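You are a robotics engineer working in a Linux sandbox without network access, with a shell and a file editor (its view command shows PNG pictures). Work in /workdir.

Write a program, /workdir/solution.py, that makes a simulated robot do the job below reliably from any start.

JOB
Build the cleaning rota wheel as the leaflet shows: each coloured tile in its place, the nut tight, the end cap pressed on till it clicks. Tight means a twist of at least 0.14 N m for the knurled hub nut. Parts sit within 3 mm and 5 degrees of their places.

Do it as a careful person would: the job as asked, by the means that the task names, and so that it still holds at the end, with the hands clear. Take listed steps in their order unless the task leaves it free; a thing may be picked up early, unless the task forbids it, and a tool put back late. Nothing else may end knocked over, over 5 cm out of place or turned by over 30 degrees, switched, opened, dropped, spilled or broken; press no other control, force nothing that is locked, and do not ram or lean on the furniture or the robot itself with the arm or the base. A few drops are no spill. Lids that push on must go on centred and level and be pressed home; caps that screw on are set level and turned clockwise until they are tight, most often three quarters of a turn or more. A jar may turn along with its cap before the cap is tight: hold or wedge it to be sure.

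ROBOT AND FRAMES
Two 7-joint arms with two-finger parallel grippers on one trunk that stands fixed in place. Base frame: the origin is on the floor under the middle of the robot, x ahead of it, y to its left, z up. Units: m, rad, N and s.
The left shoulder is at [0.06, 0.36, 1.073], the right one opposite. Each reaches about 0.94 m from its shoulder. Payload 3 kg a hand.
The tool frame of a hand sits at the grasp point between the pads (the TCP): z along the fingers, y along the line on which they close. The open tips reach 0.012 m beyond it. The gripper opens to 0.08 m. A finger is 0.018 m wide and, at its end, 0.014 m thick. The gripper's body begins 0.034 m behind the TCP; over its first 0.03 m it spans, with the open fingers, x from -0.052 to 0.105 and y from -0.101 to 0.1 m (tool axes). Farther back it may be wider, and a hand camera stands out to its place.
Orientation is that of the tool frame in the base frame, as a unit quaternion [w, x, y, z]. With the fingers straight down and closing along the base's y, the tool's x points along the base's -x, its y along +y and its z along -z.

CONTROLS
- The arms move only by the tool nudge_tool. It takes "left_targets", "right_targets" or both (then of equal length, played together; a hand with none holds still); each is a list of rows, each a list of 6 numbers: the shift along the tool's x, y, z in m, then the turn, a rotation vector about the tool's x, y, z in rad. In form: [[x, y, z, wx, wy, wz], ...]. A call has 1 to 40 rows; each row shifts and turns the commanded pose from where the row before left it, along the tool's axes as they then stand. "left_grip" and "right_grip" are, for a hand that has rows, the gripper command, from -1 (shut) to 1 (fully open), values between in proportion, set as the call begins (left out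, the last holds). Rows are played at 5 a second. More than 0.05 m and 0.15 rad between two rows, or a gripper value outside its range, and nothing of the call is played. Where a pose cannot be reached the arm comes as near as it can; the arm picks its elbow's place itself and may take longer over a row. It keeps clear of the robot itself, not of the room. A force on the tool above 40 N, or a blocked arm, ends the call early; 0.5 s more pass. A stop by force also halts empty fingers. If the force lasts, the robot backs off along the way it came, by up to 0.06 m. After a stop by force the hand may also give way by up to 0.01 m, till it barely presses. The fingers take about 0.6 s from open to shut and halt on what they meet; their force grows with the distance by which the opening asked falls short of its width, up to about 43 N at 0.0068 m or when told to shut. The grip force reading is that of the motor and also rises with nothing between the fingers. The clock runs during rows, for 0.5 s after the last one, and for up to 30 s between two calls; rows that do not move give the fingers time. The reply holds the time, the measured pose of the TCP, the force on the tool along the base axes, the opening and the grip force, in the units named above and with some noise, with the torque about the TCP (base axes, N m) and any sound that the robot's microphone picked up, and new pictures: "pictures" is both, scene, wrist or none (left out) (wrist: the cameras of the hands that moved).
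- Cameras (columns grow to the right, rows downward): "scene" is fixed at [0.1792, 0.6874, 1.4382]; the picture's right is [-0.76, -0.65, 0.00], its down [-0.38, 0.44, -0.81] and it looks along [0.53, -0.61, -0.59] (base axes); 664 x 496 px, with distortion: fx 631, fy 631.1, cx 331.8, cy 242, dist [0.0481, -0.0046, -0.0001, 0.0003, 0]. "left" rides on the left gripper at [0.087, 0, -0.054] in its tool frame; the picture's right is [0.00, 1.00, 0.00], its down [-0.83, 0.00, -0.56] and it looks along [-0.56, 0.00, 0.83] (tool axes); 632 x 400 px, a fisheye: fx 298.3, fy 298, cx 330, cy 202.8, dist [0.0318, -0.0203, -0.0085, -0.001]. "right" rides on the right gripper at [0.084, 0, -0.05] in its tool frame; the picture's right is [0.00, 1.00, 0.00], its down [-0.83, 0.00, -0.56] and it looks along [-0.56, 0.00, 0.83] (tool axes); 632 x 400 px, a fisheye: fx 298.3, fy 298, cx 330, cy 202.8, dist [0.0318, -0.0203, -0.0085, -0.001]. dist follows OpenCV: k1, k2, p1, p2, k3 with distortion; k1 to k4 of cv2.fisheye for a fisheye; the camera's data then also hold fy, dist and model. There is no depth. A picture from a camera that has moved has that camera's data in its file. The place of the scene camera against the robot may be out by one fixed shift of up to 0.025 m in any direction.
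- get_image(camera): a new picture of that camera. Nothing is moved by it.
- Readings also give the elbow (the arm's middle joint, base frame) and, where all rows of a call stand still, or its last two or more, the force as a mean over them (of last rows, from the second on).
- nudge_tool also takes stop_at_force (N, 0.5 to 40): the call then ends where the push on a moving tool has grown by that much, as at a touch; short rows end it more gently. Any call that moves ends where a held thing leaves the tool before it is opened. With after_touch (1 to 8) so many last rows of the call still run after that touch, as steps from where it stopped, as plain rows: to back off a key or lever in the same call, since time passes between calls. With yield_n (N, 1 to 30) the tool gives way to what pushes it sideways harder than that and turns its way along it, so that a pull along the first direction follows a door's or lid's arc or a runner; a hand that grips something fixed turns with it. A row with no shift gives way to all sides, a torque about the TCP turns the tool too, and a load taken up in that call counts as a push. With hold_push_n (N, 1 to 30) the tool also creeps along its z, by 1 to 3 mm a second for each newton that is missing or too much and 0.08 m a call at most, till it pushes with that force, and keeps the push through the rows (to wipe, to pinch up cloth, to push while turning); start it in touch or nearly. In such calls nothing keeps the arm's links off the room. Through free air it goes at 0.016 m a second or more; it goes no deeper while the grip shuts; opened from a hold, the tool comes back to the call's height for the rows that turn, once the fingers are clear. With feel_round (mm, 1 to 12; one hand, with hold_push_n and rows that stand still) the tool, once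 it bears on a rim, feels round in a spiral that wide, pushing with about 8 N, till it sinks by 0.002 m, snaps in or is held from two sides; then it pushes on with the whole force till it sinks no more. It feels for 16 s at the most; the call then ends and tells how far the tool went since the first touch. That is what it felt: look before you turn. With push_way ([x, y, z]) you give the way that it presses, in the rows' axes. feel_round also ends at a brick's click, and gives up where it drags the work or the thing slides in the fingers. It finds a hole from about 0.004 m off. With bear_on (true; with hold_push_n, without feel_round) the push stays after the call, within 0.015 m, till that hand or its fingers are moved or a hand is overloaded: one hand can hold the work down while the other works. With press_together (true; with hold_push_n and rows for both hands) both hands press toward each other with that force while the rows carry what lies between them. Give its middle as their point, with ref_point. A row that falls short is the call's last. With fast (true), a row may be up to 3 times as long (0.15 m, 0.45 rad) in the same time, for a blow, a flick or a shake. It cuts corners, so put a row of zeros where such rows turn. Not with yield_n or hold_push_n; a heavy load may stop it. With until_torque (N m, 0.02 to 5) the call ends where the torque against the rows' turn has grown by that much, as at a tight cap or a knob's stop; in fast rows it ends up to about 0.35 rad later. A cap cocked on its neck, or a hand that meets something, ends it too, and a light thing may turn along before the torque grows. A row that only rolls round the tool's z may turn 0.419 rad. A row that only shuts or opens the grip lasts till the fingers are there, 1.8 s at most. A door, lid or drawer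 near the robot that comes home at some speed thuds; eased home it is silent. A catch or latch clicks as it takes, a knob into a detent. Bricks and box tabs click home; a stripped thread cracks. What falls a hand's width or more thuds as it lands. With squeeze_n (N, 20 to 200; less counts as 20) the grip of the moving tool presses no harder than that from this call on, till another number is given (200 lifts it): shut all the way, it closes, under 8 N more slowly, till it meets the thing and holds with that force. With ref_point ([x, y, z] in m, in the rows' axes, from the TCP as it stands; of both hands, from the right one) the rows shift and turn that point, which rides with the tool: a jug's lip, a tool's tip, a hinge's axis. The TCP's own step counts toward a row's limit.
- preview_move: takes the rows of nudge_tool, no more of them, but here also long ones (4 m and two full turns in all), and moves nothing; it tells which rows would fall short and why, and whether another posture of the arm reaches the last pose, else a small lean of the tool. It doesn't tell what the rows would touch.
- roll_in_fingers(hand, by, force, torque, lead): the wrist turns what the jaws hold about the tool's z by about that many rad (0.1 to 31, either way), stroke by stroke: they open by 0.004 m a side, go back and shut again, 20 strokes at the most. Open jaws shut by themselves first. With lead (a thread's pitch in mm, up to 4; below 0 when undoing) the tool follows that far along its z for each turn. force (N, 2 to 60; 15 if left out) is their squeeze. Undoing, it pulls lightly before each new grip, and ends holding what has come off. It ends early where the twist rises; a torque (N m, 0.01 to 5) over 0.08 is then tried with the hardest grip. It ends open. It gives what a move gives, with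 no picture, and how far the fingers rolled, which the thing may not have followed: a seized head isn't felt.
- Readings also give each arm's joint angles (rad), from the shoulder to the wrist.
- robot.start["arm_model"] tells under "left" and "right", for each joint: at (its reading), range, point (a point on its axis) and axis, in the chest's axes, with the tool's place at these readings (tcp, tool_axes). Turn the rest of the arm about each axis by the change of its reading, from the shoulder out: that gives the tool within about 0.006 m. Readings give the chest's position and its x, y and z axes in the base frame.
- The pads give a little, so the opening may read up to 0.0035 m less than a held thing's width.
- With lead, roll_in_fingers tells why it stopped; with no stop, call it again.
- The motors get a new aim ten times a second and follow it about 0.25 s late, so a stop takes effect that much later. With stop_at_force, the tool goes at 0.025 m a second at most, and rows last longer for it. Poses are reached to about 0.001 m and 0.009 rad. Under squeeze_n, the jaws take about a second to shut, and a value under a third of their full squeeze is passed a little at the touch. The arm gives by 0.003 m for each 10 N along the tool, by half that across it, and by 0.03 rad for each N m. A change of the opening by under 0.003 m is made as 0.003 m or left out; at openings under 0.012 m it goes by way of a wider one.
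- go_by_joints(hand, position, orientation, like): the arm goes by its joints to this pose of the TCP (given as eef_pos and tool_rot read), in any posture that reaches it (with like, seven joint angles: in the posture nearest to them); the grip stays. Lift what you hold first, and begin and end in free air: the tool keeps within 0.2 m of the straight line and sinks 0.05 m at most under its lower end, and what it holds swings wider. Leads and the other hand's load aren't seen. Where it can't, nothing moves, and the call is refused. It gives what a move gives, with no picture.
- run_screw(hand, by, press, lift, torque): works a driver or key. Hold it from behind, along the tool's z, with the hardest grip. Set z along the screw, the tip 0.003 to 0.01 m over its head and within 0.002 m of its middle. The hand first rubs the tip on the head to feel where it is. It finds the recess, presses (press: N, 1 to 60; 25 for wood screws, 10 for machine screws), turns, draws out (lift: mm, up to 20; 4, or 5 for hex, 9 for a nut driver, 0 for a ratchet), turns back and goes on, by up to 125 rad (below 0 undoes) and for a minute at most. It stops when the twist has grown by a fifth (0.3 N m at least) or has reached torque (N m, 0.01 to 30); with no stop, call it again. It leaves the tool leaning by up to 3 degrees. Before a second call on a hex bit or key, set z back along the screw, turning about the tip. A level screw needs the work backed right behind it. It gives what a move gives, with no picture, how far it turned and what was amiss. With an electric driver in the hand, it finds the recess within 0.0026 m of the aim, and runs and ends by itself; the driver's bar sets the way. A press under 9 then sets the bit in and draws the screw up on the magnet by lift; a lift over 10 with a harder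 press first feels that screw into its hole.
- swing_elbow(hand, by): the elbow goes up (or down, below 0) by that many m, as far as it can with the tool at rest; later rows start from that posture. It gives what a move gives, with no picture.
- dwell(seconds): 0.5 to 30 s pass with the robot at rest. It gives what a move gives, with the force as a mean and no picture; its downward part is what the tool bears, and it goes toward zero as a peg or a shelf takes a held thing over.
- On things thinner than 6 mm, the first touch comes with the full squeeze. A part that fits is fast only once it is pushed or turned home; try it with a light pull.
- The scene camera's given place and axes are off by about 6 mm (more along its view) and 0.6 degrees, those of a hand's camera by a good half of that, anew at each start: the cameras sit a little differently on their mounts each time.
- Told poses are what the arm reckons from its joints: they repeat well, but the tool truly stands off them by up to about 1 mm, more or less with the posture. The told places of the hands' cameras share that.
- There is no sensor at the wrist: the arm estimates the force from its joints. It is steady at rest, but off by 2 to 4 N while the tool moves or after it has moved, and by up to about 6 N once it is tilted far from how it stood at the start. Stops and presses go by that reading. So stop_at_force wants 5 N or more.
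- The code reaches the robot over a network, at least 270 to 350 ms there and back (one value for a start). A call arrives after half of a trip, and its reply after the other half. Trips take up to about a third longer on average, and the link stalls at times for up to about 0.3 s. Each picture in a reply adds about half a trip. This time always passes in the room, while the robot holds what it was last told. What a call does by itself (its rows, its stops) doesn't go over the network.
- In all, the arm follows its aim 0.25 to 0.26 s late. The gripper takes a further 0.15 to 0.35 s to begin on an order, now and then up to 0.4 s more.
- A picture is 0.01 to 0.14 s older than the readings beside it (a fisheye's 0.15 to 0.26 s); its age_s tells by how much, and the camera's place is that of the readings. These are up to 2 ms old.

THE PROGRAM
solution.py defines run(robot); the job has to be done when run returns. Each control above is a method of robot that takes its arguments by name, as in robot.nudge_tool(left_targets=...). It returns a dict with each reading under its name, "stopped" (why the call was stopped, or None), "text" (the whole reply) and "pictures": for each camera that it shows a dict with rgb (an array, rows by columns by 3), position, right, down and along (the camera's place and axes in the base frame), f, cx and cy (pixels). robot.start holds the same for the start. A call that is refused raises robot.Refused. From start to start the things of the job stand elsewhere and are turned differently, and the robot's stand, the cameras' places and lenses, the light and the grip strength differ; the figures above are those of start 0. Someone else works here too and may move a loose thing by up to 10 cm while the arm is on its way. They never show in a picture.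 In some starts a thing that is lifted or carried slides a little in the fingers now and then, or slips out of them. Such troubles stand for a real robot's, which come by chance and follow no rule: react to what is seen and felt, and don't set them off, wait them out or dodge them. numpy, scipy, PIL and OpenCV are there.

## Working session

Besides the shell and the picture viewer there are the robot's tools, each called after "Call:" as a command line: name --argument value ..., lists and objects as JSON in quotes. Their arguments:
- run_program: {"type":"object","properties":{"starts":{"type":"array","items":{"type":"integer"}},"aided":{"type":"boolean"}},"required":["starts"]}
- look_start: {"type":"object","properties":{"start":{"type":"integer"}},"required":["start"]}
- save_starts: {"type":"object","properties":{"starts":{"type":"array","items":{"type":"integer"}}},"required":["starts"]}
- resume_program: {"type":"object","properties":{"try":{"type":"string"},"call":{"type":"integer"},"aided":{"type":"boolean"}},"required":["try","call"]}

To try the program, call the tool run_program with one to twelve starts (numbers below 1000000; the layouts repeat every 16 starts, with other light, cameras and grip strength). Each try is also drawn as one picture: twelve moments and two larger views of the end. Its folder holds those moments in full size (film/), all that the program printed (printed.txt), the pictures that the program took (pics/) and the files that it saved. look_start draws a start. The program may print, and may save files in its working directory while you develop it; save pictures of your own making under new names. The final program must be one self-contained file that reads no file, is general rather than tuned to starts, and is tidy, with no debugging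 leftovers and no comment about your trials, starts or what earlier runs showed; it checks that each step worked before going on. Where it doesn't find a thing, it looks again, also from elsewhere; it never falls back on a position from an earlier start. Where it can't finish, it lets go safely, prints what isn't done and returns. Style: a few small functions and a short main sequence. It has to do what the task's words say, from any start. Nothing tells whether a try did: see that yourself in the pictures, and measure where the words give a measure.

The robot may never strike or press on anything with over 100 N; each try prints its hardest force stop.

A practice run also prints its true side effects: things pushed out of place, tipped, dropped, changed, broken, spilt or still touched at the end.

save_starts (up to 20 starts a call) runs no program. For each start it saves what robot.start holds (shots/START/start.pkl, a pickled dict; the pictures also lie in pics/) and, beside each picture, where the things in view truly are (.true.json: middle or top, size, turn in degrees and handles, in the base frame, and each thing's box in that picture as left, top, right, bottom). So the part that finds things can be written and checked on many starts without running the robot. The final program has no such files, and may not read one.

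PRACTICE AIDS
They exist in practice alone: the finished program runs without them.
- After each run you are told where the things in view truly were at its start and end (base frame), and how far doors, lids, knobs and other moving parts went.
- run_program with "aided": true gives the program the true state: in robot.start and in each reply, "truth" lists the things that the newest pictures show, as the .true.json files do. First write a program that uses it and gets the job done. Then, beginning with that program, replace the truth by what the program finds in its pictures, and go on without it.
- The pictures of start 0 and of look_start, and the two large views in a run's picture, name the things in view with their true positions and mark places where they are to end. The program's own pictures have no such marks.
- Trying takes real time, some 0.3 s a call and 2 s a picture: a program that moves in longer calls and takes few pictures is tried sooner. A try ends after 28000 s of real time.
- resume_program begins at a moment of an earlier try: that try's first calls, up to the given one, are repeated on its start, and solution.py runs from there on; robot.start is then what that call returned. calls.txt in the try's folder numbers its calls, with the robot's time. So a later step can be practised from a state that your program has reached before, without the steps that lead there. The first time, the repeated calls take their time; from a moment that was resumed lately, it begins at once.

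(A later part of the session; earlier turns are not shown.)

```bash
cd /workdir; cat dev/p2_vision.py; cat dev/p3_arm.py
```

```text
# ---------------------------------------------------------------- seeing

class View:
    """A picture from a hand's camera."""

    def __init__(self, picture, arm):
        self.picture, self.arm, self.tool = picture, arm, arm.pose
        self.rgb = picture["rgb"].astype(np.float32)
        axes = Rotation.from_matrix(np.array([picture[axis] for axis in ("right", "down", "along")]).T)
        self.told = frame(picture["position"], axes.as_rotvec())
        self.hand = placed(arm.pose, hand_solids(arm.opening)[:-2])

    @property
    def camera(self):
        return self.told @ self.arm.mount_error

    def pixels(self, points):
        lens, seen = self.picture, moved(np.linalg.inv(self.camera), points)
        across = np.hypot(seen[..., 0], seen[..., 1]) + 1e-12
        angle = np.arctan2(across, seen[..., 2]).clip(0, 1.3)
        scale = angle * np.polyval([*lens["dist"][::-1], 1], angle ** 2) / across
        return seen[..., :2] * scale[..., None] * (lens["f"], lens["fy"]) + (lens["cx"], lens["cy"])

    def colours(self, pixels):
        pixels = np.atleast_2d(pixels).astype(np.float32)
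        return cv2.remap(self.rgb, pixels[..., 0], pixels[..., 1], cv2.INTER_CUBIC)

    def shows(self, points, solids=()):
        """Which points lie in the picture, and not behind the hand or one of the solids."""
        pixels, eye = self.pixels(points), self.camera[:3, 3]
        shown = np.all((pixels > 4) & (pixels < np.subtract(self.rgb.shape[1::-1], 5)), axis=1)
        shown &= np.linalg.norm(pixels - (self.picture["cx"], self.picture["cy"]), axis=1) < 1.04 * self.picture["f"]
        shown[shown] = ~hidden(eye, points[shown], [*self.hand, *solids], 0.0015)
        return shown


def table_grid(z, step):
    x, y = np.mgrid[TABLE_X[0]:TABLE_X[1]:step, TABLE_Y[0]:TABLE_Y[1]:step]
    return np.dstack([x, y, np.full_like(x, z)])


def table_grey(view):
    points = table_grid(TABLE, 0.01)[:38].reshape(-1, 3)
    colours = view.colours(view.pixels(points[view.shows(points)])[None])[0]
    return np.median(colours[np.argsort(np.ptp(colours, axis=1) / (colours.max(1) + 1))[:len(colours) // 2]], axis=0)


def likeness(view, grid, colour):
    """How well the picture has a colour, from 0 to 1, at the points of a level grid."""
    balanced = (view.colours(view.pixels(grid)).clip(1) / table_grey(view)).astype(np.float32)
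    hue, saturation, value = cv2.split(cv2.cvtColor(cv2.blur(balanced, (2, 2), anchor=(0, 0)), cv2.COLOR_RGB2HSV))
    if colour == "white":
        return ((value - 1.2) / 0.5).clip(0, 1) * ((0.3 - saturation) / 0.1).clip(0, 1)
    if colour in ("black", "hole"):
        size = int((0.05 if colour == "black" else 0.014) / (grid[1, 0, 0] - grid[0, 0, 0]))
        darker = ((0.7 - value / cv2.morphologyEx(value, cv2.MORPH_CLOSE, np.ones((size, size)))) / 0.2).clip(0, 1)
        return darker * ((0.7 - value) / 0.2).clip(0, 1) if colour == "black" else darker
    middle, spread, least = colour
    off = np.abs((hue - middle + 180) % 360 - 180) / spread
    return ((1.3 - off) / 0.5).clip(0, 1) * ((saturation - least) / 0.1 + 0.5).clip(0, 1) * (value > 0.35)


def stencil(part, turn, step):
    """Masks of a part's face and of a band round it, as they lie in a grid."""
    reach = int((part.radius + 0.012) / step)
    cells = np.mgrid[-reach:reach + 1, -reach:reach + 1].reshape(2, -1).T * step
    local = moved(frame(turn=(0, 0, -turn)), at_height(cells, 0))
    outside = distance([prism(part.outline, -1, 1)], local)
    face, band = outside < -0.001, (outside > 0.003) & (outside < 0.011)
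    plain = distance(part.mottled, local) > 0 if part.mottled else True
    return [(mask / mask.sum()).reshape(2 * reach + 1, -1).astype(np.float32) for mask in (face & plain, band & plain)]


def guesses(view, part, solids, rest=TABLE):
    """The likeliest poses of a part that lies flat at the height `rest`, from its colour and outline."""
    step = 0.003 if part.mottled else 0.002
    grid = table_grid(rest + part.face * (1 if part.colour == "white" else 0.6), step)
    shown = view.shows(grid.reshape(-1, 3), solids).reshape(grid.shape[:2]).astype(np.float32)
    alike = (likeness(view, grid, part.colour) * shown).astype(np.float32)
    scores = []
    for turn in part.turns:
        face, band = stencil(part, turn * DEG, step)
        inside, outside, seen = (cv2.filter2D(image, -1, mask, borderType=cv2.BORDER_CONSTANT)
                                 for image, mask in ((alike, face), (alike, band), (shown, face)))
        scores.append(inside / seen.clip(0.85) - outside)
    best, turn = np.max(scores, axis=0), np.take(part.turns, np.argmax(scores, axis=0))
    for _ in range(3):
        cell = np.unravel_index(best.argmax(), best.shape)
        if best[cell] < 0.3:
            return
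        yield frame((*grid[cell][:2], rest), (0, 0, turn[cell] * DEG))
        best[np.linalg.norm(grid - grid[cell], axis=2) < 0.02] = 0


def face_colours(view, edges, pose):
    """The colour of a face just inside each of its edges: one hue, but lit or shaded as the picture shows."""
    samples = view.colours(view.pixels(moved(pose, edges[:, :3] - 0.003 * edges[:, 3:]))[None])[0]
    usual = np.median(samples, axis=0)
    nearest = np.linalg.norm(edges[:, None, :3] - edges[:, :3], axis=2).argsort(1)[:, :7]
    return np.outer(np.median((samples.sum(1) / (usual.sum() + 1))[nearest], axis=1).clip(0.2, 1.6), usual)


def find_edges(view, edges, pose, inside, reach):
    """Seeks the picture's edges up to `reach` pixels across the expected ones, leaving the colour `inside`."""
    points, out = edges[:, :3], edges[:, 3:]
    pixels = view.pixels(moved(pose, points))
    along = view.pixels(moved(pose, points + 1e-4 * np.cross((0, 0, 1), out))) - pixels
    along /= np.linalg.norm(along, axis=1, keepdims=True)
    across = along[:, ::-1] * (1, -1)
    across *= np.sign(np.sum(across * (view.pixels(moved(pose, points + 1e-4 * out)) - pixels), axis=1))[:, None]
    offsets = np.arange(-round(reach) - 2.5, round(reach) + 2.6, 0.5)
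    line = pixels[:, None] + offsets[:, None] * across[:, None]
    colours = np.mean([view.colours(line + side * along[:, None]) for side in (-1.5, -0.5, 0.5, 1.5)], axis=0)
    slope = colours[:, 5:-3] - colours[:, 3:-5]
    if inside is None:
        strength, weight = -slope @ (0.6, 0.4, 0), 1
    else:
        unlike = np.linalg.norm(colours - inside[:, None], axis=2) / (np.linalg.norm(inside, axis=1)[:, None] + 20)
        strength = np.linalg.norm(slope, axis=2)
        weight = np.exp(-(unlike[:, :-8] / 0.35) ** 2) * (unlike[:, 8:] > unlike[:, :-8])
    peak = (strength >= np.roll(strength, 1, axis=1)) & (strength > np.roll(strength, -1, axis=1))
    score = (strength * weight * peak * np.exp(-0.5 * (offsets[4:-4] / reach) ** 2))[:, 1:-1]
    row, best = np.arange(len(edges)), score.argmax(1) + 1
    before, top, after = (strength[row, best + shift] for shift in (-1, 0, 1))
    offset = offsets[4 + best] + 0.25 * (before - after) / np.minimum(before - 2 * top + after, -1e-6)
    return pixels + offset[:, None] * across, across, score.max(1) > 4


def fit(view, part, start, spread, solids=(), about=None, search=0.006):
    """Refines a part's pose on its edges. `spread` tells how far it may be off, along and about the axes of
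    the frame `about` (its own if none). Returns the pose and the share of its edges that bear it out."""
    about = start if about is None else about
    local, spread, state = between(about, start), np.r_[spread, 0.2], np.zeros(7)

    def pose_at(values):
        return about @ frame(values[:3], values[3:6]) @ local

    first = np.clip(search * view.picture["f"] / np.linalg.norm(view.camera[:3, 3] - start[:3, 3]), 3, 16)
    for reach in first, first * 0.7, max(first * 0.4, 2.5), 2, 2:
        pose = pose_at(state)
        edges = part.contour(between(pose, view.camera)[:3, 3])
        edges = edges[view.shows(moved(pose, edges[:, :3]), solids)]
        if part.name == "base" and reach > 5:
            edges = edges[edges[:, 2] < RIB]
        if len(edges) < 12:
            return start, 0.0
        inside = None if part.name == "base" else face_colours(view, edges, pose)
        pixels, across, found = find_edges(view, edges, pose, inside, reach)

        def misses(values):
            return np.sum((view.pixels(moved(pose_at(values), edges[:, :3])) - pixels) * across, axis=1) + values[6]

        slopes = np.array([misses(state + nudge) - misses(state) for nudge in np.diag(spread) * 1e-3]).T * 1e3
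        for scale in np.array([0.6, 0.3, 0.2, 0.15]) * reach:
            miss = misses(state)
            weight = found / (scale ** 2 + miss ** 2) * 0.5
            normal = slopes.T @ (slopes * weight[:, None]) + np.eye(7)
            state = state - spread * np.linalg.solve(normal, slopes.T @ (miss * weight) + state / spread)
    share = np.sum(found & (np.abs(misses(state)) < 0.7)) / max(len(edges), min(0.4 * len(part.edges), 50))
    return pose_at(state), share


FOUND, CONFIRMED = 0.7, 0.42   # the share of edges that it takes to find a thing anew, and where it is expected
ON_TABLE = (0.006, 0.006, 0.0004, 0.002, 0.002, 0.1)
ANYHOW = (0.006, 0.006, 0.006, 0.05, 0.05, 0.1)
ON_POST = (0.0005, 0.0005, 0.006, 0.01, 0.01, 0.1)
IN_HAND = (0.003, 0.001, 0.002, 0.01, 0.03, 0.02)


def search(view, part, solids, spread=ON_TABLE, rest=TABLE):
    """The best fit of a part anywhere in a picture."""
    best = None, 0.0
    for guess in guesses(view, part, solids, rest):
        best = max(best, fit(view, part, guess, spread, solids), key=lambda result: result[1])
        if best[1] > 0.9:
            break
    return best


class Silhouette:
    """Where a picture has a part's colour, as seen on a level patch just above the part."""

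    def __init__(self, view, part, middle, solids):
        self.part, self.eye, self.step = part, view.camera[:3, 3], (part.radius + 0.025) / 70
        sight = self.eye - middle
        x, y = np.mgrid[-70:71, -70:71] * self.step
        self.patch = np.dstack([x, y, 0 * x]) + middle + sight / sight[2] * (part.height / 2 + 0.008)
        self.shown = view.shows(self.patch.reshape(-1, 3), solids).reshape(x.shape)
        self.alike = likeness(view, self.patch, part.colour) * self.shown

    def drawn(self, points):
        """The cells of the patch that the hull of the points covers."""
        rays, origin = points - self.eye, self.patch[0, 0]
        cells = (self.eye + rays * (origin[2] - self.eye[2]) / rays[:, 2:] - origin)[:, 1::-1] / self.step
        hull = cv2.convexHull((cells * 16).astype(np.int32))
        return cv2.fillConvexPoly(np.zeros(self.shown.shape, np.uint8), hull, 1, shift=4) > 0

    def match(self, pose):
        """How well the part in this pose would cover that colour, from 0 to 1."""
        covered = self.drawn(moved(pose, self.part.corners)) & self.shown
        both = self.alike[covered].sum()
        return both / (np.count_nonzero(covered) + self.alike.sum() - both + 50)


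def candidates(views, part, solids):
    """Level poses, at the heights of the things it can lie on, where pictures have a part's colour or its bore."""
    for view, height in itertools.product(views, TABLE + np.array([0, 0.015, 0.033, 0.057, SHOULDER, 0.093])):
        yield from guesses(view, part, solids, height)
        if part.bore:
            bore = Part("bore", "hole", [(circle(part.bore), 0.001)])
            yield from (raised(pose, -part.height) for pose in guesses(view, bore, solids, height + part.height))


def evidence(views, part, pose, solids):
    """How well the part's colour and edges in all pictures bear out a pose, from 0 to 2."""
    return np.mean([Silhouette(view, part, part.middle(pose), solids).match(pose)
                    + fit(view, part, pose, ANYHOW, solids)[1] ** 2 for view in views])


def free_pose(views, part, rough, solids):
    """The pose near a rough one, tilted in any way, that agrees best with the part's colour in all pictures."""
    def pose_at(values):
        turn = frame(turn=(*values[3:5], 0)) @ frame(turn=(0, 0, heading(rough) + values[5] * part.is_tile))
        return part.pose_about(part.middle(rough) + values[:3], twist(turn)[3:])

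    silhouettes = [Silhouette(view, part, part.middle(rough), solids) for view in views]
    tipped = 0.6 if part.radius > 0.05 else 1.7
    bounds = [(-most, most) for most in (0.012, 0.012, 0.016, tipped, tipped, 0.3)]
    result = differential_evolution(lambda values: -np.mean([each.match(pose_at(values)) for each in silhouettes]),
                                    bounds, maxiter=50, tol=0.002, polish=False, seed=0)
    return pose_at(result.x), -result.fun


def crossing(eyes, points):
    """The point nearest to all lines of sight from the eyes through the points."""
    rays = (points - eyes) / np.linalg.norm(points - eyes, axis=1, keepdims=True)
    across = np.eye(3) - 0.99 * rays[:, :, None] * rays[:, None]
    return np.linalg.solve(across.sum(0), np.einsum("nij,nj->i", across, points))


def exact_pose(views, part, rough, solids):
    """A part's pose by pictures from several sides, or None: first by its colour, then by its edges if they are clear."""
    pose, match = free_pose(views, part, rough, solids)
    level = part.pose_about(part.middle(pose), (0, 0, heading(pose if tilt(pose) < 30 * DEG else rough)))
    options = [[fit(view, part, start, ANYHOW, solids) for view in views] for start in (rough, level, pose)]
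    fits = options[np.argmax([np.mean([share for _, share in fits]) for fits in options] + np.array([0.05, 0.05, 0]))]
    clear = [(share, view, found) for view, (found, share) in zip(views, fits) if share > FOUND]
    if len(clear) < min(len(views), 2) or (part.domed and tilt(pose) > 50 * DEG):
        return pose if match > 0.3 else None
    _, view, best = max(clear, key=lambda each: each[0])
    middle = crossing(*np.array([(view.camera[:3, 3], part.middle(found)) for _, view, found in clear]).swapaxes(0, 1))
    return by_print(view, part, part.pose_about(middle, twist(best)[3:]))


def shows_bore(views, part, pose):
    """Whether the middle of a part's top is much darker than its rim."""
    rings = moved(pose, np.array([at_height(circle(radius, 12), part.height) for radius in (0.0015, 0.006)]))
    middle, outer = np.transpose([view.colours(view.pixels(rings)).mean((1, 2)) for view in views])
    return np.median(middle / (outer + 1)) < 0.65


def read_print(view, part, pose):
    """How clearly the print on a round part's face shows, and the least angle by which it is turned from the pose."""
    count, bearing, radii, sign = part.marks
    rings = moved(pose, np.array([at_height(circle(radius, 360), part.face) for radius in radii]))
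    shade = view.colours(view.pixels(rings)) @ (0.7, 0.3, 0) + 1
    ground = np.median([np.roll(shade, shift, axis=1) for shift in range(-40, 41, 4)], axis=0)
    ink = (sign * (shade / ground - 1) - 0.1).clip(0, 0.5) * view.shows(rings.reshape(-1, 3)).reshape(shade.shape)
    wave = np.mean(ink * np.exp(1j * count * (np.arange(360) * DEG - bearing)))
    return abs(wave), np.angle(wave) / count


def by_print(view, part, pose):
    """A part's pose, turned to match its print if it has any."""
    return pose @ frame(turn=(0, 0, read_print(view, part, pose)[1])) if part.marks else pose


def right_way_up(views, part, pose):
    """The cap and the disc have the same outline upside down, but the cap's bore is below and the disc's print on top."""
    if part.domed and tilt(pose) < 50 * DEG and shows_bore(views, part, pose):
        return part.pose_about(part.middle(pose), (3.1, 0, 0))
    if part.marks is not WEEKS:
        return pose
    eyes = np.array([between(pose, view.camera)[:3, 3] for view in views])
    facing = eyes[:, 2] / np.linalg.norm(eyes, axis=1)
    best = np.abs(facing).argmax()
    over = pose @ frame((0, 0, part.height), (np.pi, 0, 0))
    seen, unseen = (pose, over) if facing[best] > 0 else (over, pose)
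    return seen if read_print(views[best], part, seen)[0] > 0.02 else unseen
# ---------------------------------------------------------------- moving

FREE_AIR = TABLE + 0.19   # the fingertips clear everything on the table from here up


def in_free_air(waypoint):
    return np.r_[waypoint[:2], max(waypoint[2], FREE_AIR), waypoint[3:]]


class Chain:
    """An arm's kinematics, for many postures at once."""

    def __init__(self, model, chest, lane):
        self.lane = lane   # the span of y that is free for the elbow, the wrist and the hand
        self.zero, (self.low, self.high) = np.array(model["at"]), np.array(model["range"]).T
        self.points, self.axes = np.add(model["point"], chest), np.array(model["axis"])
        self.tcp, self.turn = np.add(model["tcp"], chest), np.array(model["tool_axes"]).T
        self.mirror = np.sign(self.axes[0, 2])

    def forward(self, joints):
        turn, shift, points, axes = np.eye(3)[None], np.zeros((len(joints), 3)), [], []
        for point, axis, change in zip(self.points, self.axes, (joints - self.zero).T):
            points.append(turn @ point + shift)
            axes.append(np.broadcast_to(turn @ axis, shift.shape))
            turn = turn @ Rotation.from_rotvec(np.outer(change, axis)).as_matrix()
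            shift = points[-1] - turn @ point
        return turn @ self.tcp + shift, turn @ self.turn, np.stack(points, 1), np.stack(axes, 1)

    def step(self, joints, goals, damping):
        """One least-motion step toward the goals; also the miss before it and the joints' places."""
        tcp, turn, points, axes = self.forward(joints)
        spin = Rotation.from_matrix(goals[:, :3, :3] @ turn.transpose(0, 2, 1)).as_rotvec()
        miss = np.c_[goals[:, :3, 3] - tcp, 0.3 * spin]
        slopes = np.concatenate([np.cross(axes, tcp[:, None] - points), 0.3 * axes], 2)
        change = (slopes @ np.linalg.solve(slopes.transpose(0, 2, 1) @ slopes + damping * np.eye(6), miss[..., None]))
        change = change[..., 0] / (np.abs(change).max(1) / 0.4).clip(1)
        return (joints + change).clip(self.low, self.high), np.linalg.norm(miss, axis=1), points

    def postures(self, waypoints, wrist):
        """Elbow-up postures for the waypoints, begun from the angles `wrist` of the last joint."""
        reach = waypoints[:, :2] - self.points[0, :2]
        joints = np.tile([0, 0.7, 0, 1.5, 0, 0.9, 0], (len(waypoints), 1))
        joints[:, 0], joints[:, 6] = self.mirror * np.arctan2(reach[:, 1], reach[:, 0]), wrist
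        for damping in [1e-2] * 8 + [1e-3] * 8 + [1e-4] * 4:
            joints = self.step(joints, tool_pose(waypoints), damping)[0]
        return joints

    def strain(self, joints, routes):
        """How near the arm comes to its limits and to the sides of its lane along routes; infinite if it cannot follow."""
        worst, joints = np.zeros(len(routes)), joints.copy()
        for leg in range(routes.shape[1] - 1):
            change = routes[:, leg + 1] - routes[:, leg]
            for share in np.linspace(0, 1, int(np.abs(change / np.repeat((0.05, 0.25), 3)).max()) + 2)[1:]:
                live = np.flatnonzero(np.isfinite(worst))
                if len(live):
                    goals = tool_pose(routes[live, leg] + share * change[live])
                    for _ in range(3):
                        joints[live], miss, points = self.step(joints[live], goals, 1e-4)
                    worst[live] = np.maximum(worst[live], self.unease(joints[live], miss, points))
        return worst

    def unease(self, joints, miss, points):
        room = np.minimum(joints - self.low, self.high - joints).min(1)
        stretch = np.linalg.norm(points[:, 5] - points[:, 0], axis=1)
        aside = np.minimum(points[:, 3:, 1] - self.lane[0], self.lane[1] - points[:, 3:, 1]).min(1)
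        cost = (((0.35 - room) / 0.15).clip(0) ** 2 + ((stretch - 0.69) / 0.012).clip(0) ** 2
                + ((0.045 - aside) / 0.02).clip(0) ** 2 + joints[:, 2] ** 2 + 0.2 * joints[:, 4] ** 2)
        able = (miss < 0.002) & (room > 0.1) & (stretch < 0.716) & (aside > 0) & (joints[:, 3] > 0.5)
        return np.where(able, cost, np.inf)

    def rate(self, routes):
        """For each route the best posture to begin it in, and its strain."""
        if not routes:
            return [], []
        routes = np.array(routes, float)
        begins = np.array([self.postures(routes[:, 0], wrist) for wrist in (-2.6, -0.8, 1.0)])
        strains = np.array([self.strain(joints, routes) for joints in begins])
        return begins[strains.argmin(0), np.arange(len(routes))], strains.min(0)


class Arm:
    """One arm with its gripper and camera."""

    def __init__(self, robot, side):
        self.robot, self.side = robot, side
        lane, home = ((-0.13, 0.75), (0.42, 0.52)) if side == "left" else ((TABLE_Y[0] + 0.125, 0.28), (0.4, -0.36))
        self.chain = Chain(robot.start["arm_model"][side], robot.start["chest position"], lane)
        self.shoulder = self.chain.points[0]
        self.home = np.array([*home, TABLE + 0.3, np.pi, 0, 0])
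        self.mount_error, self.parked, self.heard = np.eye(4), False, ""
        self.read(robot.start)

    def read(self, reply):
        w, x, y, z = reply[self.side + "_tool_rot"]
        self.pose = frame(reply[self.side + "_eef_pos"], Rotation.from_quat((x, y, z, w)).as_rotvec())
        self.joints = np.array(reply[self.side + "_joint angles"])
        self.opening, self.force = reply[self.side + "_opening"], np.array(reply[self.side + "_force"])
        self.reply, self.heard = reply, self.heard + str(reply.get("heard") or "")
        return reply["stopped"]

    def call(self, control, **arguments):
        """Uses one of the robot's controls. Returns why it stopped early, if it did."""
        try:
            return self.read(getattr(self.robot, control)(**arguments))
        except self.robot.Refused as refusal:
            raise Trouble(f"the {self.side} arm refused a move ({refusal})") from None

    def bearing(self, point):
        """The heading from the shoulder to a point."""
        return np.arctan2(point[1] - self.shoulder[1], point[0] - self.shoulder[0])

    def span(self, pose):
        """How far from the shoulder a pose lies, seen from above."""
        return np.linalg.norm(pose[:2, 3] - self.shoulder[:2])

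    def nudge(self, rows, opening=None, **options):
        if opening is not None:
            options[self.side + "_grip"] = float(np.clip(opening / 0.04 - 1, -1, 1))
        options[self.side + "_targets"] = np.array(rows, float).tolist()
        return self.call("nudge_tool", **options)

    def grip(self, opening):
        return self.nudge(np.zeros((1, 6)), opening)

    def look(self):
        self.nudge(np.zeros((1, 6)), pictures="wrist")
        return View(self.reply["pictures"][self.side], self)

    def through(self, poses, **options):
        """Moves the tool through poses that lie near each other. Returns why it stopped early, if it did."""
        for first in range(0, len(poses), 40):
            some = [self.pose, *poses[first:first + 40]]
            stopped = self.nudge([twist(between(a, b)) for a, b in zip(some, some[1:])], **options)
            if stopped:
                return stopped
        return None

    def move(self, goal, step=0.025, **options):
        change = twist(between(self.pose, goal))
        count = int(max(np.linalg.norm(change[:3]) / step, np.linalg.norm(change[3:]) / 0.1)) + 1
        return self.through([self.pose @ frame(*(change * (i + 1) / count).reshape(2, 3)) for i in range(count)],
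                            **options)

    def follow(self, route):
        poses = tool_pose(filled_in(route, 0.025))
        if not near(self.pose, poses[0], 0.01, 0.03):
            self.move(poses[0], 0.01)
        return self.through(poses[1:])

    def settle(self, goal, point):
        """Goes to a pose until a point that rides with the tool is there, as far as the joints' grain allows."""
        for attempt in range(5):
            stopped = self.move(goal, 0.01, stop_at_force=10)
            miss = moved(self.pose, point) - moved(goal, point)
            if stopped or np.linalg.norm(miss[:2]) < 0.0004 + 0.0001 * attempt:
                return stopped
        return None

    def feel_down(self):
        """Feels round for the way on, and sinks as far as it leads."""
        self.nudge(np.zeros((3, 6)), hold_push_n=5, feel_round=2, push_way=(-self.pose[2, :3]).tolist())

    def rise(self, height):
        if self.pose[2, 3] < height - 0.002:
            self.move(raised(self.pose, height - self.pose[2, 3]))

    def posture(self, waypoint):
        """The joint angles above a waypoint from which the arm gets down to it, or None."""
        (joints,), (strain,) = self.chain.rate([[in_free_air(waypoint), waypoint]])
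        return joints if np.isfinite(strain) else None

    def travel(self, waypoint, joints=None):
        """Takes the empty hand to a waypoint by way of free air. False if it cannot get there."""
        above, joints = in_free_air(waypoint), self.posture(waypoint) if joints is None else joints
        if joints is None:
            return False
        self.rise(FREE_AIR)
        x, y, z, w = Rotation.from_matrix(tool_pose(above)[:3, :3]).as_quat().tolist()
        try:
            stopped = self.call("go_by_joints", hand=self.side, position=above[:3].tolist(),
                                orientation=[w, x, y, z], like=joints.tolist())
        except Trouble:
            return False
        self.parked = False
        return not stopped and (above[2] == waypoint[2] or not self.move(tool_pose(waypoint)))

    def park(self):
        if not self.parked:
            self.parked = self.travel(self.home)
```

```bash
cd /workdir; cat dev/sum.sh; dev/sum.sh runs/028_start39 runs/028_start40 runs/028_start45; ls runs/028_start40; cat runs/028_start40/printed.txt | tail -40
```

```text
#!/bin/bash
# summary of oddities in a run's log
for d in "$@"; do echo "=== $d"; grep -h "PRINT\|REFUSED\|in_place.*False\|< examine\|< rough\|feel_round\|< tighten\|< press_cap\|Traceback\|< slide\|END" $d/log.txt | cut -c1-200
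awk '/> insert/{n=0;f=1} f&&/held/{n++; nm=$3" "$4} /< insert/{if(n>1)print "   insert tries",n,nm; f=0}' $d/log.txt
grep "in_place.*True" $d/log.txt | awk '{$1="";$2="";print}' | sort -u | tr -s ' ' | tr '\n' ';' | cut -c1-900; echo; done
=== runs/028_start39
[56] PRINT the fingers missed the blue tile; looking again
[82] < examine middle [ 720.28 -243.81  748.  ] tilt 2 toward -115 h -169 TRUE [] cpu 1.8
[140] in_place yellow tile False [0.01 4.2  3.17] r[-1.8  -0.52 -1.19]
[140] in_place yellow tile False [0.01 4.2  3.17] r[-1.8  -0.52 -1.19]
[162] in_place yellow tile False [-0.17 -1.44  3.58] r[-3.37 -0.55  0.18]
[162] in_place yellow tile False [-0.17 -1.44  3.58] r[-3.37 -0.55  0.18]
[187] in_place yellow tile False [ 0.43 -5.32  4.12] r[-2.41  0.61  0.27]
[187] in_place yellow tile False [ 0.43 -5.32  4.12] r[-2.41  0.61  0.27]
[322]   . nudge r 3 {'hold_push_n': 5, 'feel_round': 2, 'push_way': [-0.6336615822619445, -0.0021622985233305247, 0.7736073446073176]} t=647.0 [0.7173, 0.0382, 0.7756] F [-1.4, 0.0, 0.7] op 0.0365  th
[342]   . nudge l 3 {'hold_push_n': 5, 'feel_round': 2, 'push_way': [-0.5679920186976801, 0.0006377844288631557, 0.8230338145706753]} t=698.1 [0.7178, 0.0442, 0.7936] F [0.1, -2.3, 0.3] op 0.0335  the
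[382]   . nudge l 3 {'hold_push_n': 5, 'feel_round': 2, 'push_way': [-0.6466402007647705, -0.00699355956378267, 0.7627630961704464]} t=776.5 [0.7197, 0.0449, 0.8199] F [-0.3, -0.2, 1.6] op 0.025  the 
[420] < tighten <class 'numpy.bool'> cpu 0.4
[447] < press_cap True cpu 0.8
[449] END cpu 28.734401524
   insert tries 4 yellow tile
   insert tries 2 yellow tile
   insert tries 3 yellow tile
   insert tries 2 orange tile
 blue tile True [ 0.12 -0.33 -0.07] r[-1. -1.09 -0.08]; brass collar True [-0.28 -0.59 1.05] r[-0.41 0.31 -0. ]; end cap True [ 0.57 -0.42 2.8 ] r[-0.33 0.38 0. ]; green tile True [-0.1 -1.01 0.84] r[-0.32 -0.02 0.14]; hub nut True [ 0.16 -1.09 -0.74] r[-0.94 -0.45 -0. ]; orange tile True [-0.38 0.72 0.14] r[ 0.92 -0.14 0.17]; purple tile True [-0.59 -0.07 -0.2 ] r[ 0.86 1.67 -0. ]; red tile True [ 0.06 0.13 -0.43] r[-0.29 -0.06 0.16]; room number wheel True [ 0.27 -0.04 -0.26] r[ 0.38 0.11 -0. ]; spacer bush True [-0.22 -0.06 0.57] r[0.34 0.81 0. ]; week disc True [ 0.12 -0.4 -1.01] r[-0.58 -0.28 0. ]; yellow tile True [-0.18 -0.58 0.23] r[-0.68 0.6 0.44];

=== runs/028_start40
[170] < slide_base checkpoint 170 cpu 0.1
[195] PRINT the orange tile slipped out on its way; looking again
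[219] < examine middle [ 614.42 -173.4   748.  ] tilt 1 toward 120 h 75 TRUE [] cpu 1.9
[303]   . nudge l 3 {'hold_push_n': 5, 'feel_round': 2, 'push_way': [-0.6324737409776822, 0.0061212687575163405, 0.7745576137657508]} t=620.3 [0.6689, 0.055, 0.8217] F [2.4, -4.3, 1.8] op 0.024  the l
[341] < tighten <class 'numpy.bool'> cpu 0.3
[352] < slide_base checkpoint 352 cpu 0.1
[384] < press_cap True cpu 0.6
[386] END cpu 26.839652287
   insert tries 2 room number
 blue tile True [ 0.12 0.02 -0.41] r[-0.76 -0.41 0.59]; brass collar True [-0.38 -0.02 -0.12] r[ 0.5 0.5 -0. ]; end cap True [-0.33 -0.72 1.6 ] r[-0.77 0.48 -0. ]; green tile True [-0.39 0.68 -0.68] r[-1.3 -0.74 -0.43]; hub nut True [-0.41 -0.96 -1.37] r[-0.58 0.43 -0. ]; orange tile True [-0.22 -0.63 0.9 ] r[ 0.36 -0.99 0.37]; purple tile True [-0.21 -0.94 -0.3 ] r[0.68 1.26 0.29]; red tile True [-0.06 -0.28 -1.88] r[-2.37 2.04 -0.55]; room number wheel True [ 0.35 0.44 -0.4 ] r[ 0.38 0.32 -0.1 ]; spacer bush True [ 0.05 -0.11 0.41] r[-0.2 0.27 -0. ]; week disc True [-0.02 -0.46 -0.88] r[0.31 0.55 0. ]; yellow tile True [ 0.07 0.44 -0.16] r[-0.05 0.5 -0.09];

=== runs/028_start45
[57] PRINT the blue tile slipped out on its way; looking again
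[83] < examine middle [ 667.2  -125.99  748.  ] tilt 0 toward 44 h -96 TRUE [] cpu 1.9
[88] PRINT the blue tile is not where it was; looking again
[114] < examine middle [ 634.83 -102.3   748.  ] tilt 1 toward -58 h -96 TRUE [] cpu 2.0
[151] < examine middle [ 649.58 -105.86  747.99] tilt 3 toward -96 h -96 TRUE [] cpu 2.0
[176] PRINT the blue tile slipped out on its way; looking again
[206] < examine middle [557.1  382.93 756.07] tilt 13 toward 49 h 167 TRUE [] cpu 2.0
[238] < examine middle [751.03 460.51 748.  ] tilt 1 toward 93 h 180 TRUE [] cpu 2.3
[369] < slide_base checkpoint 369 cpu 0.1
[416] PRINT the spacer bush slipped out on its way; looking again
[435] < rough_pose middle [766. -54. 764.] tilt 0 toward 0 h 0 TRUE [] cpu 17.6
[449] < examine middle [766.77 -52.21 762.89] tilt 1 toward 83 h 0 TRUE [] cpu 1.9
[556] < tighten <class 'numpy.bool'> cpu 0.5
[567] < slide_base checkpoint 567 cpu 0.2
[593] < press_cap True cpu 0.8
[595] END cpu 99.003823736
   insert tries 2 orange tile
 blue tile True [ 0.42 -0.24 -0.24] r[-1.16 -1.44 0.65]; brass collar True [0.26 0.4 1.39] r[ 0.18 0.28 -0. ]; end cap True [ 0.21 -0.02 3.36] r[-0.52 0.86 0.01]; green tile True [-0.19 -0.22 -0.03] r[-0.27 -0.11 -0.34]; hub nut True [ 0.23 -0.46 -0.11] r[0.43 0.48 0.01]; orange tile True [-0.12 -0.39 1.28] r[-0.27 -0.79 0.05]; purple tile True [-0.27 -0.46 0.47] r[-0.45 -0.01 -0.31]; red tile True [ 0.53 -0.01 -1.07] r[-0.08 -0.15 0.07]; room number wheel True [ 0.07 0.17 -0.24] r[ 0.16 -0.16 -0.37]; spacer bush True [-0.39 -0.23 0.74] r[-0.4 0.45 0. ]; week disc True [-0.03 -0.89 -1.17] r[-0.75 -0.65 0. ]; yellow tile True [-0.06 -0.28 0.26] r[0.09 0.23 0.47];

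calls.txt
film
film.png
fits
free0219.pkl
log.txt
pics
printed.txt
solution.py
state109.pkl
state123.pkl
state141.pkl
state159.pkl
state170.pkl
state184.pkl
state219.pkl
state234.pkl
state250.pkl
state271.pkl
state288.pkl
state306.pkl
state327.pkl
state352.pkl
state370.pkl
state47.pkl
state61.pkl
state75.pkl
state92.pkl
the orange tile slipped out on its way; looking again
```

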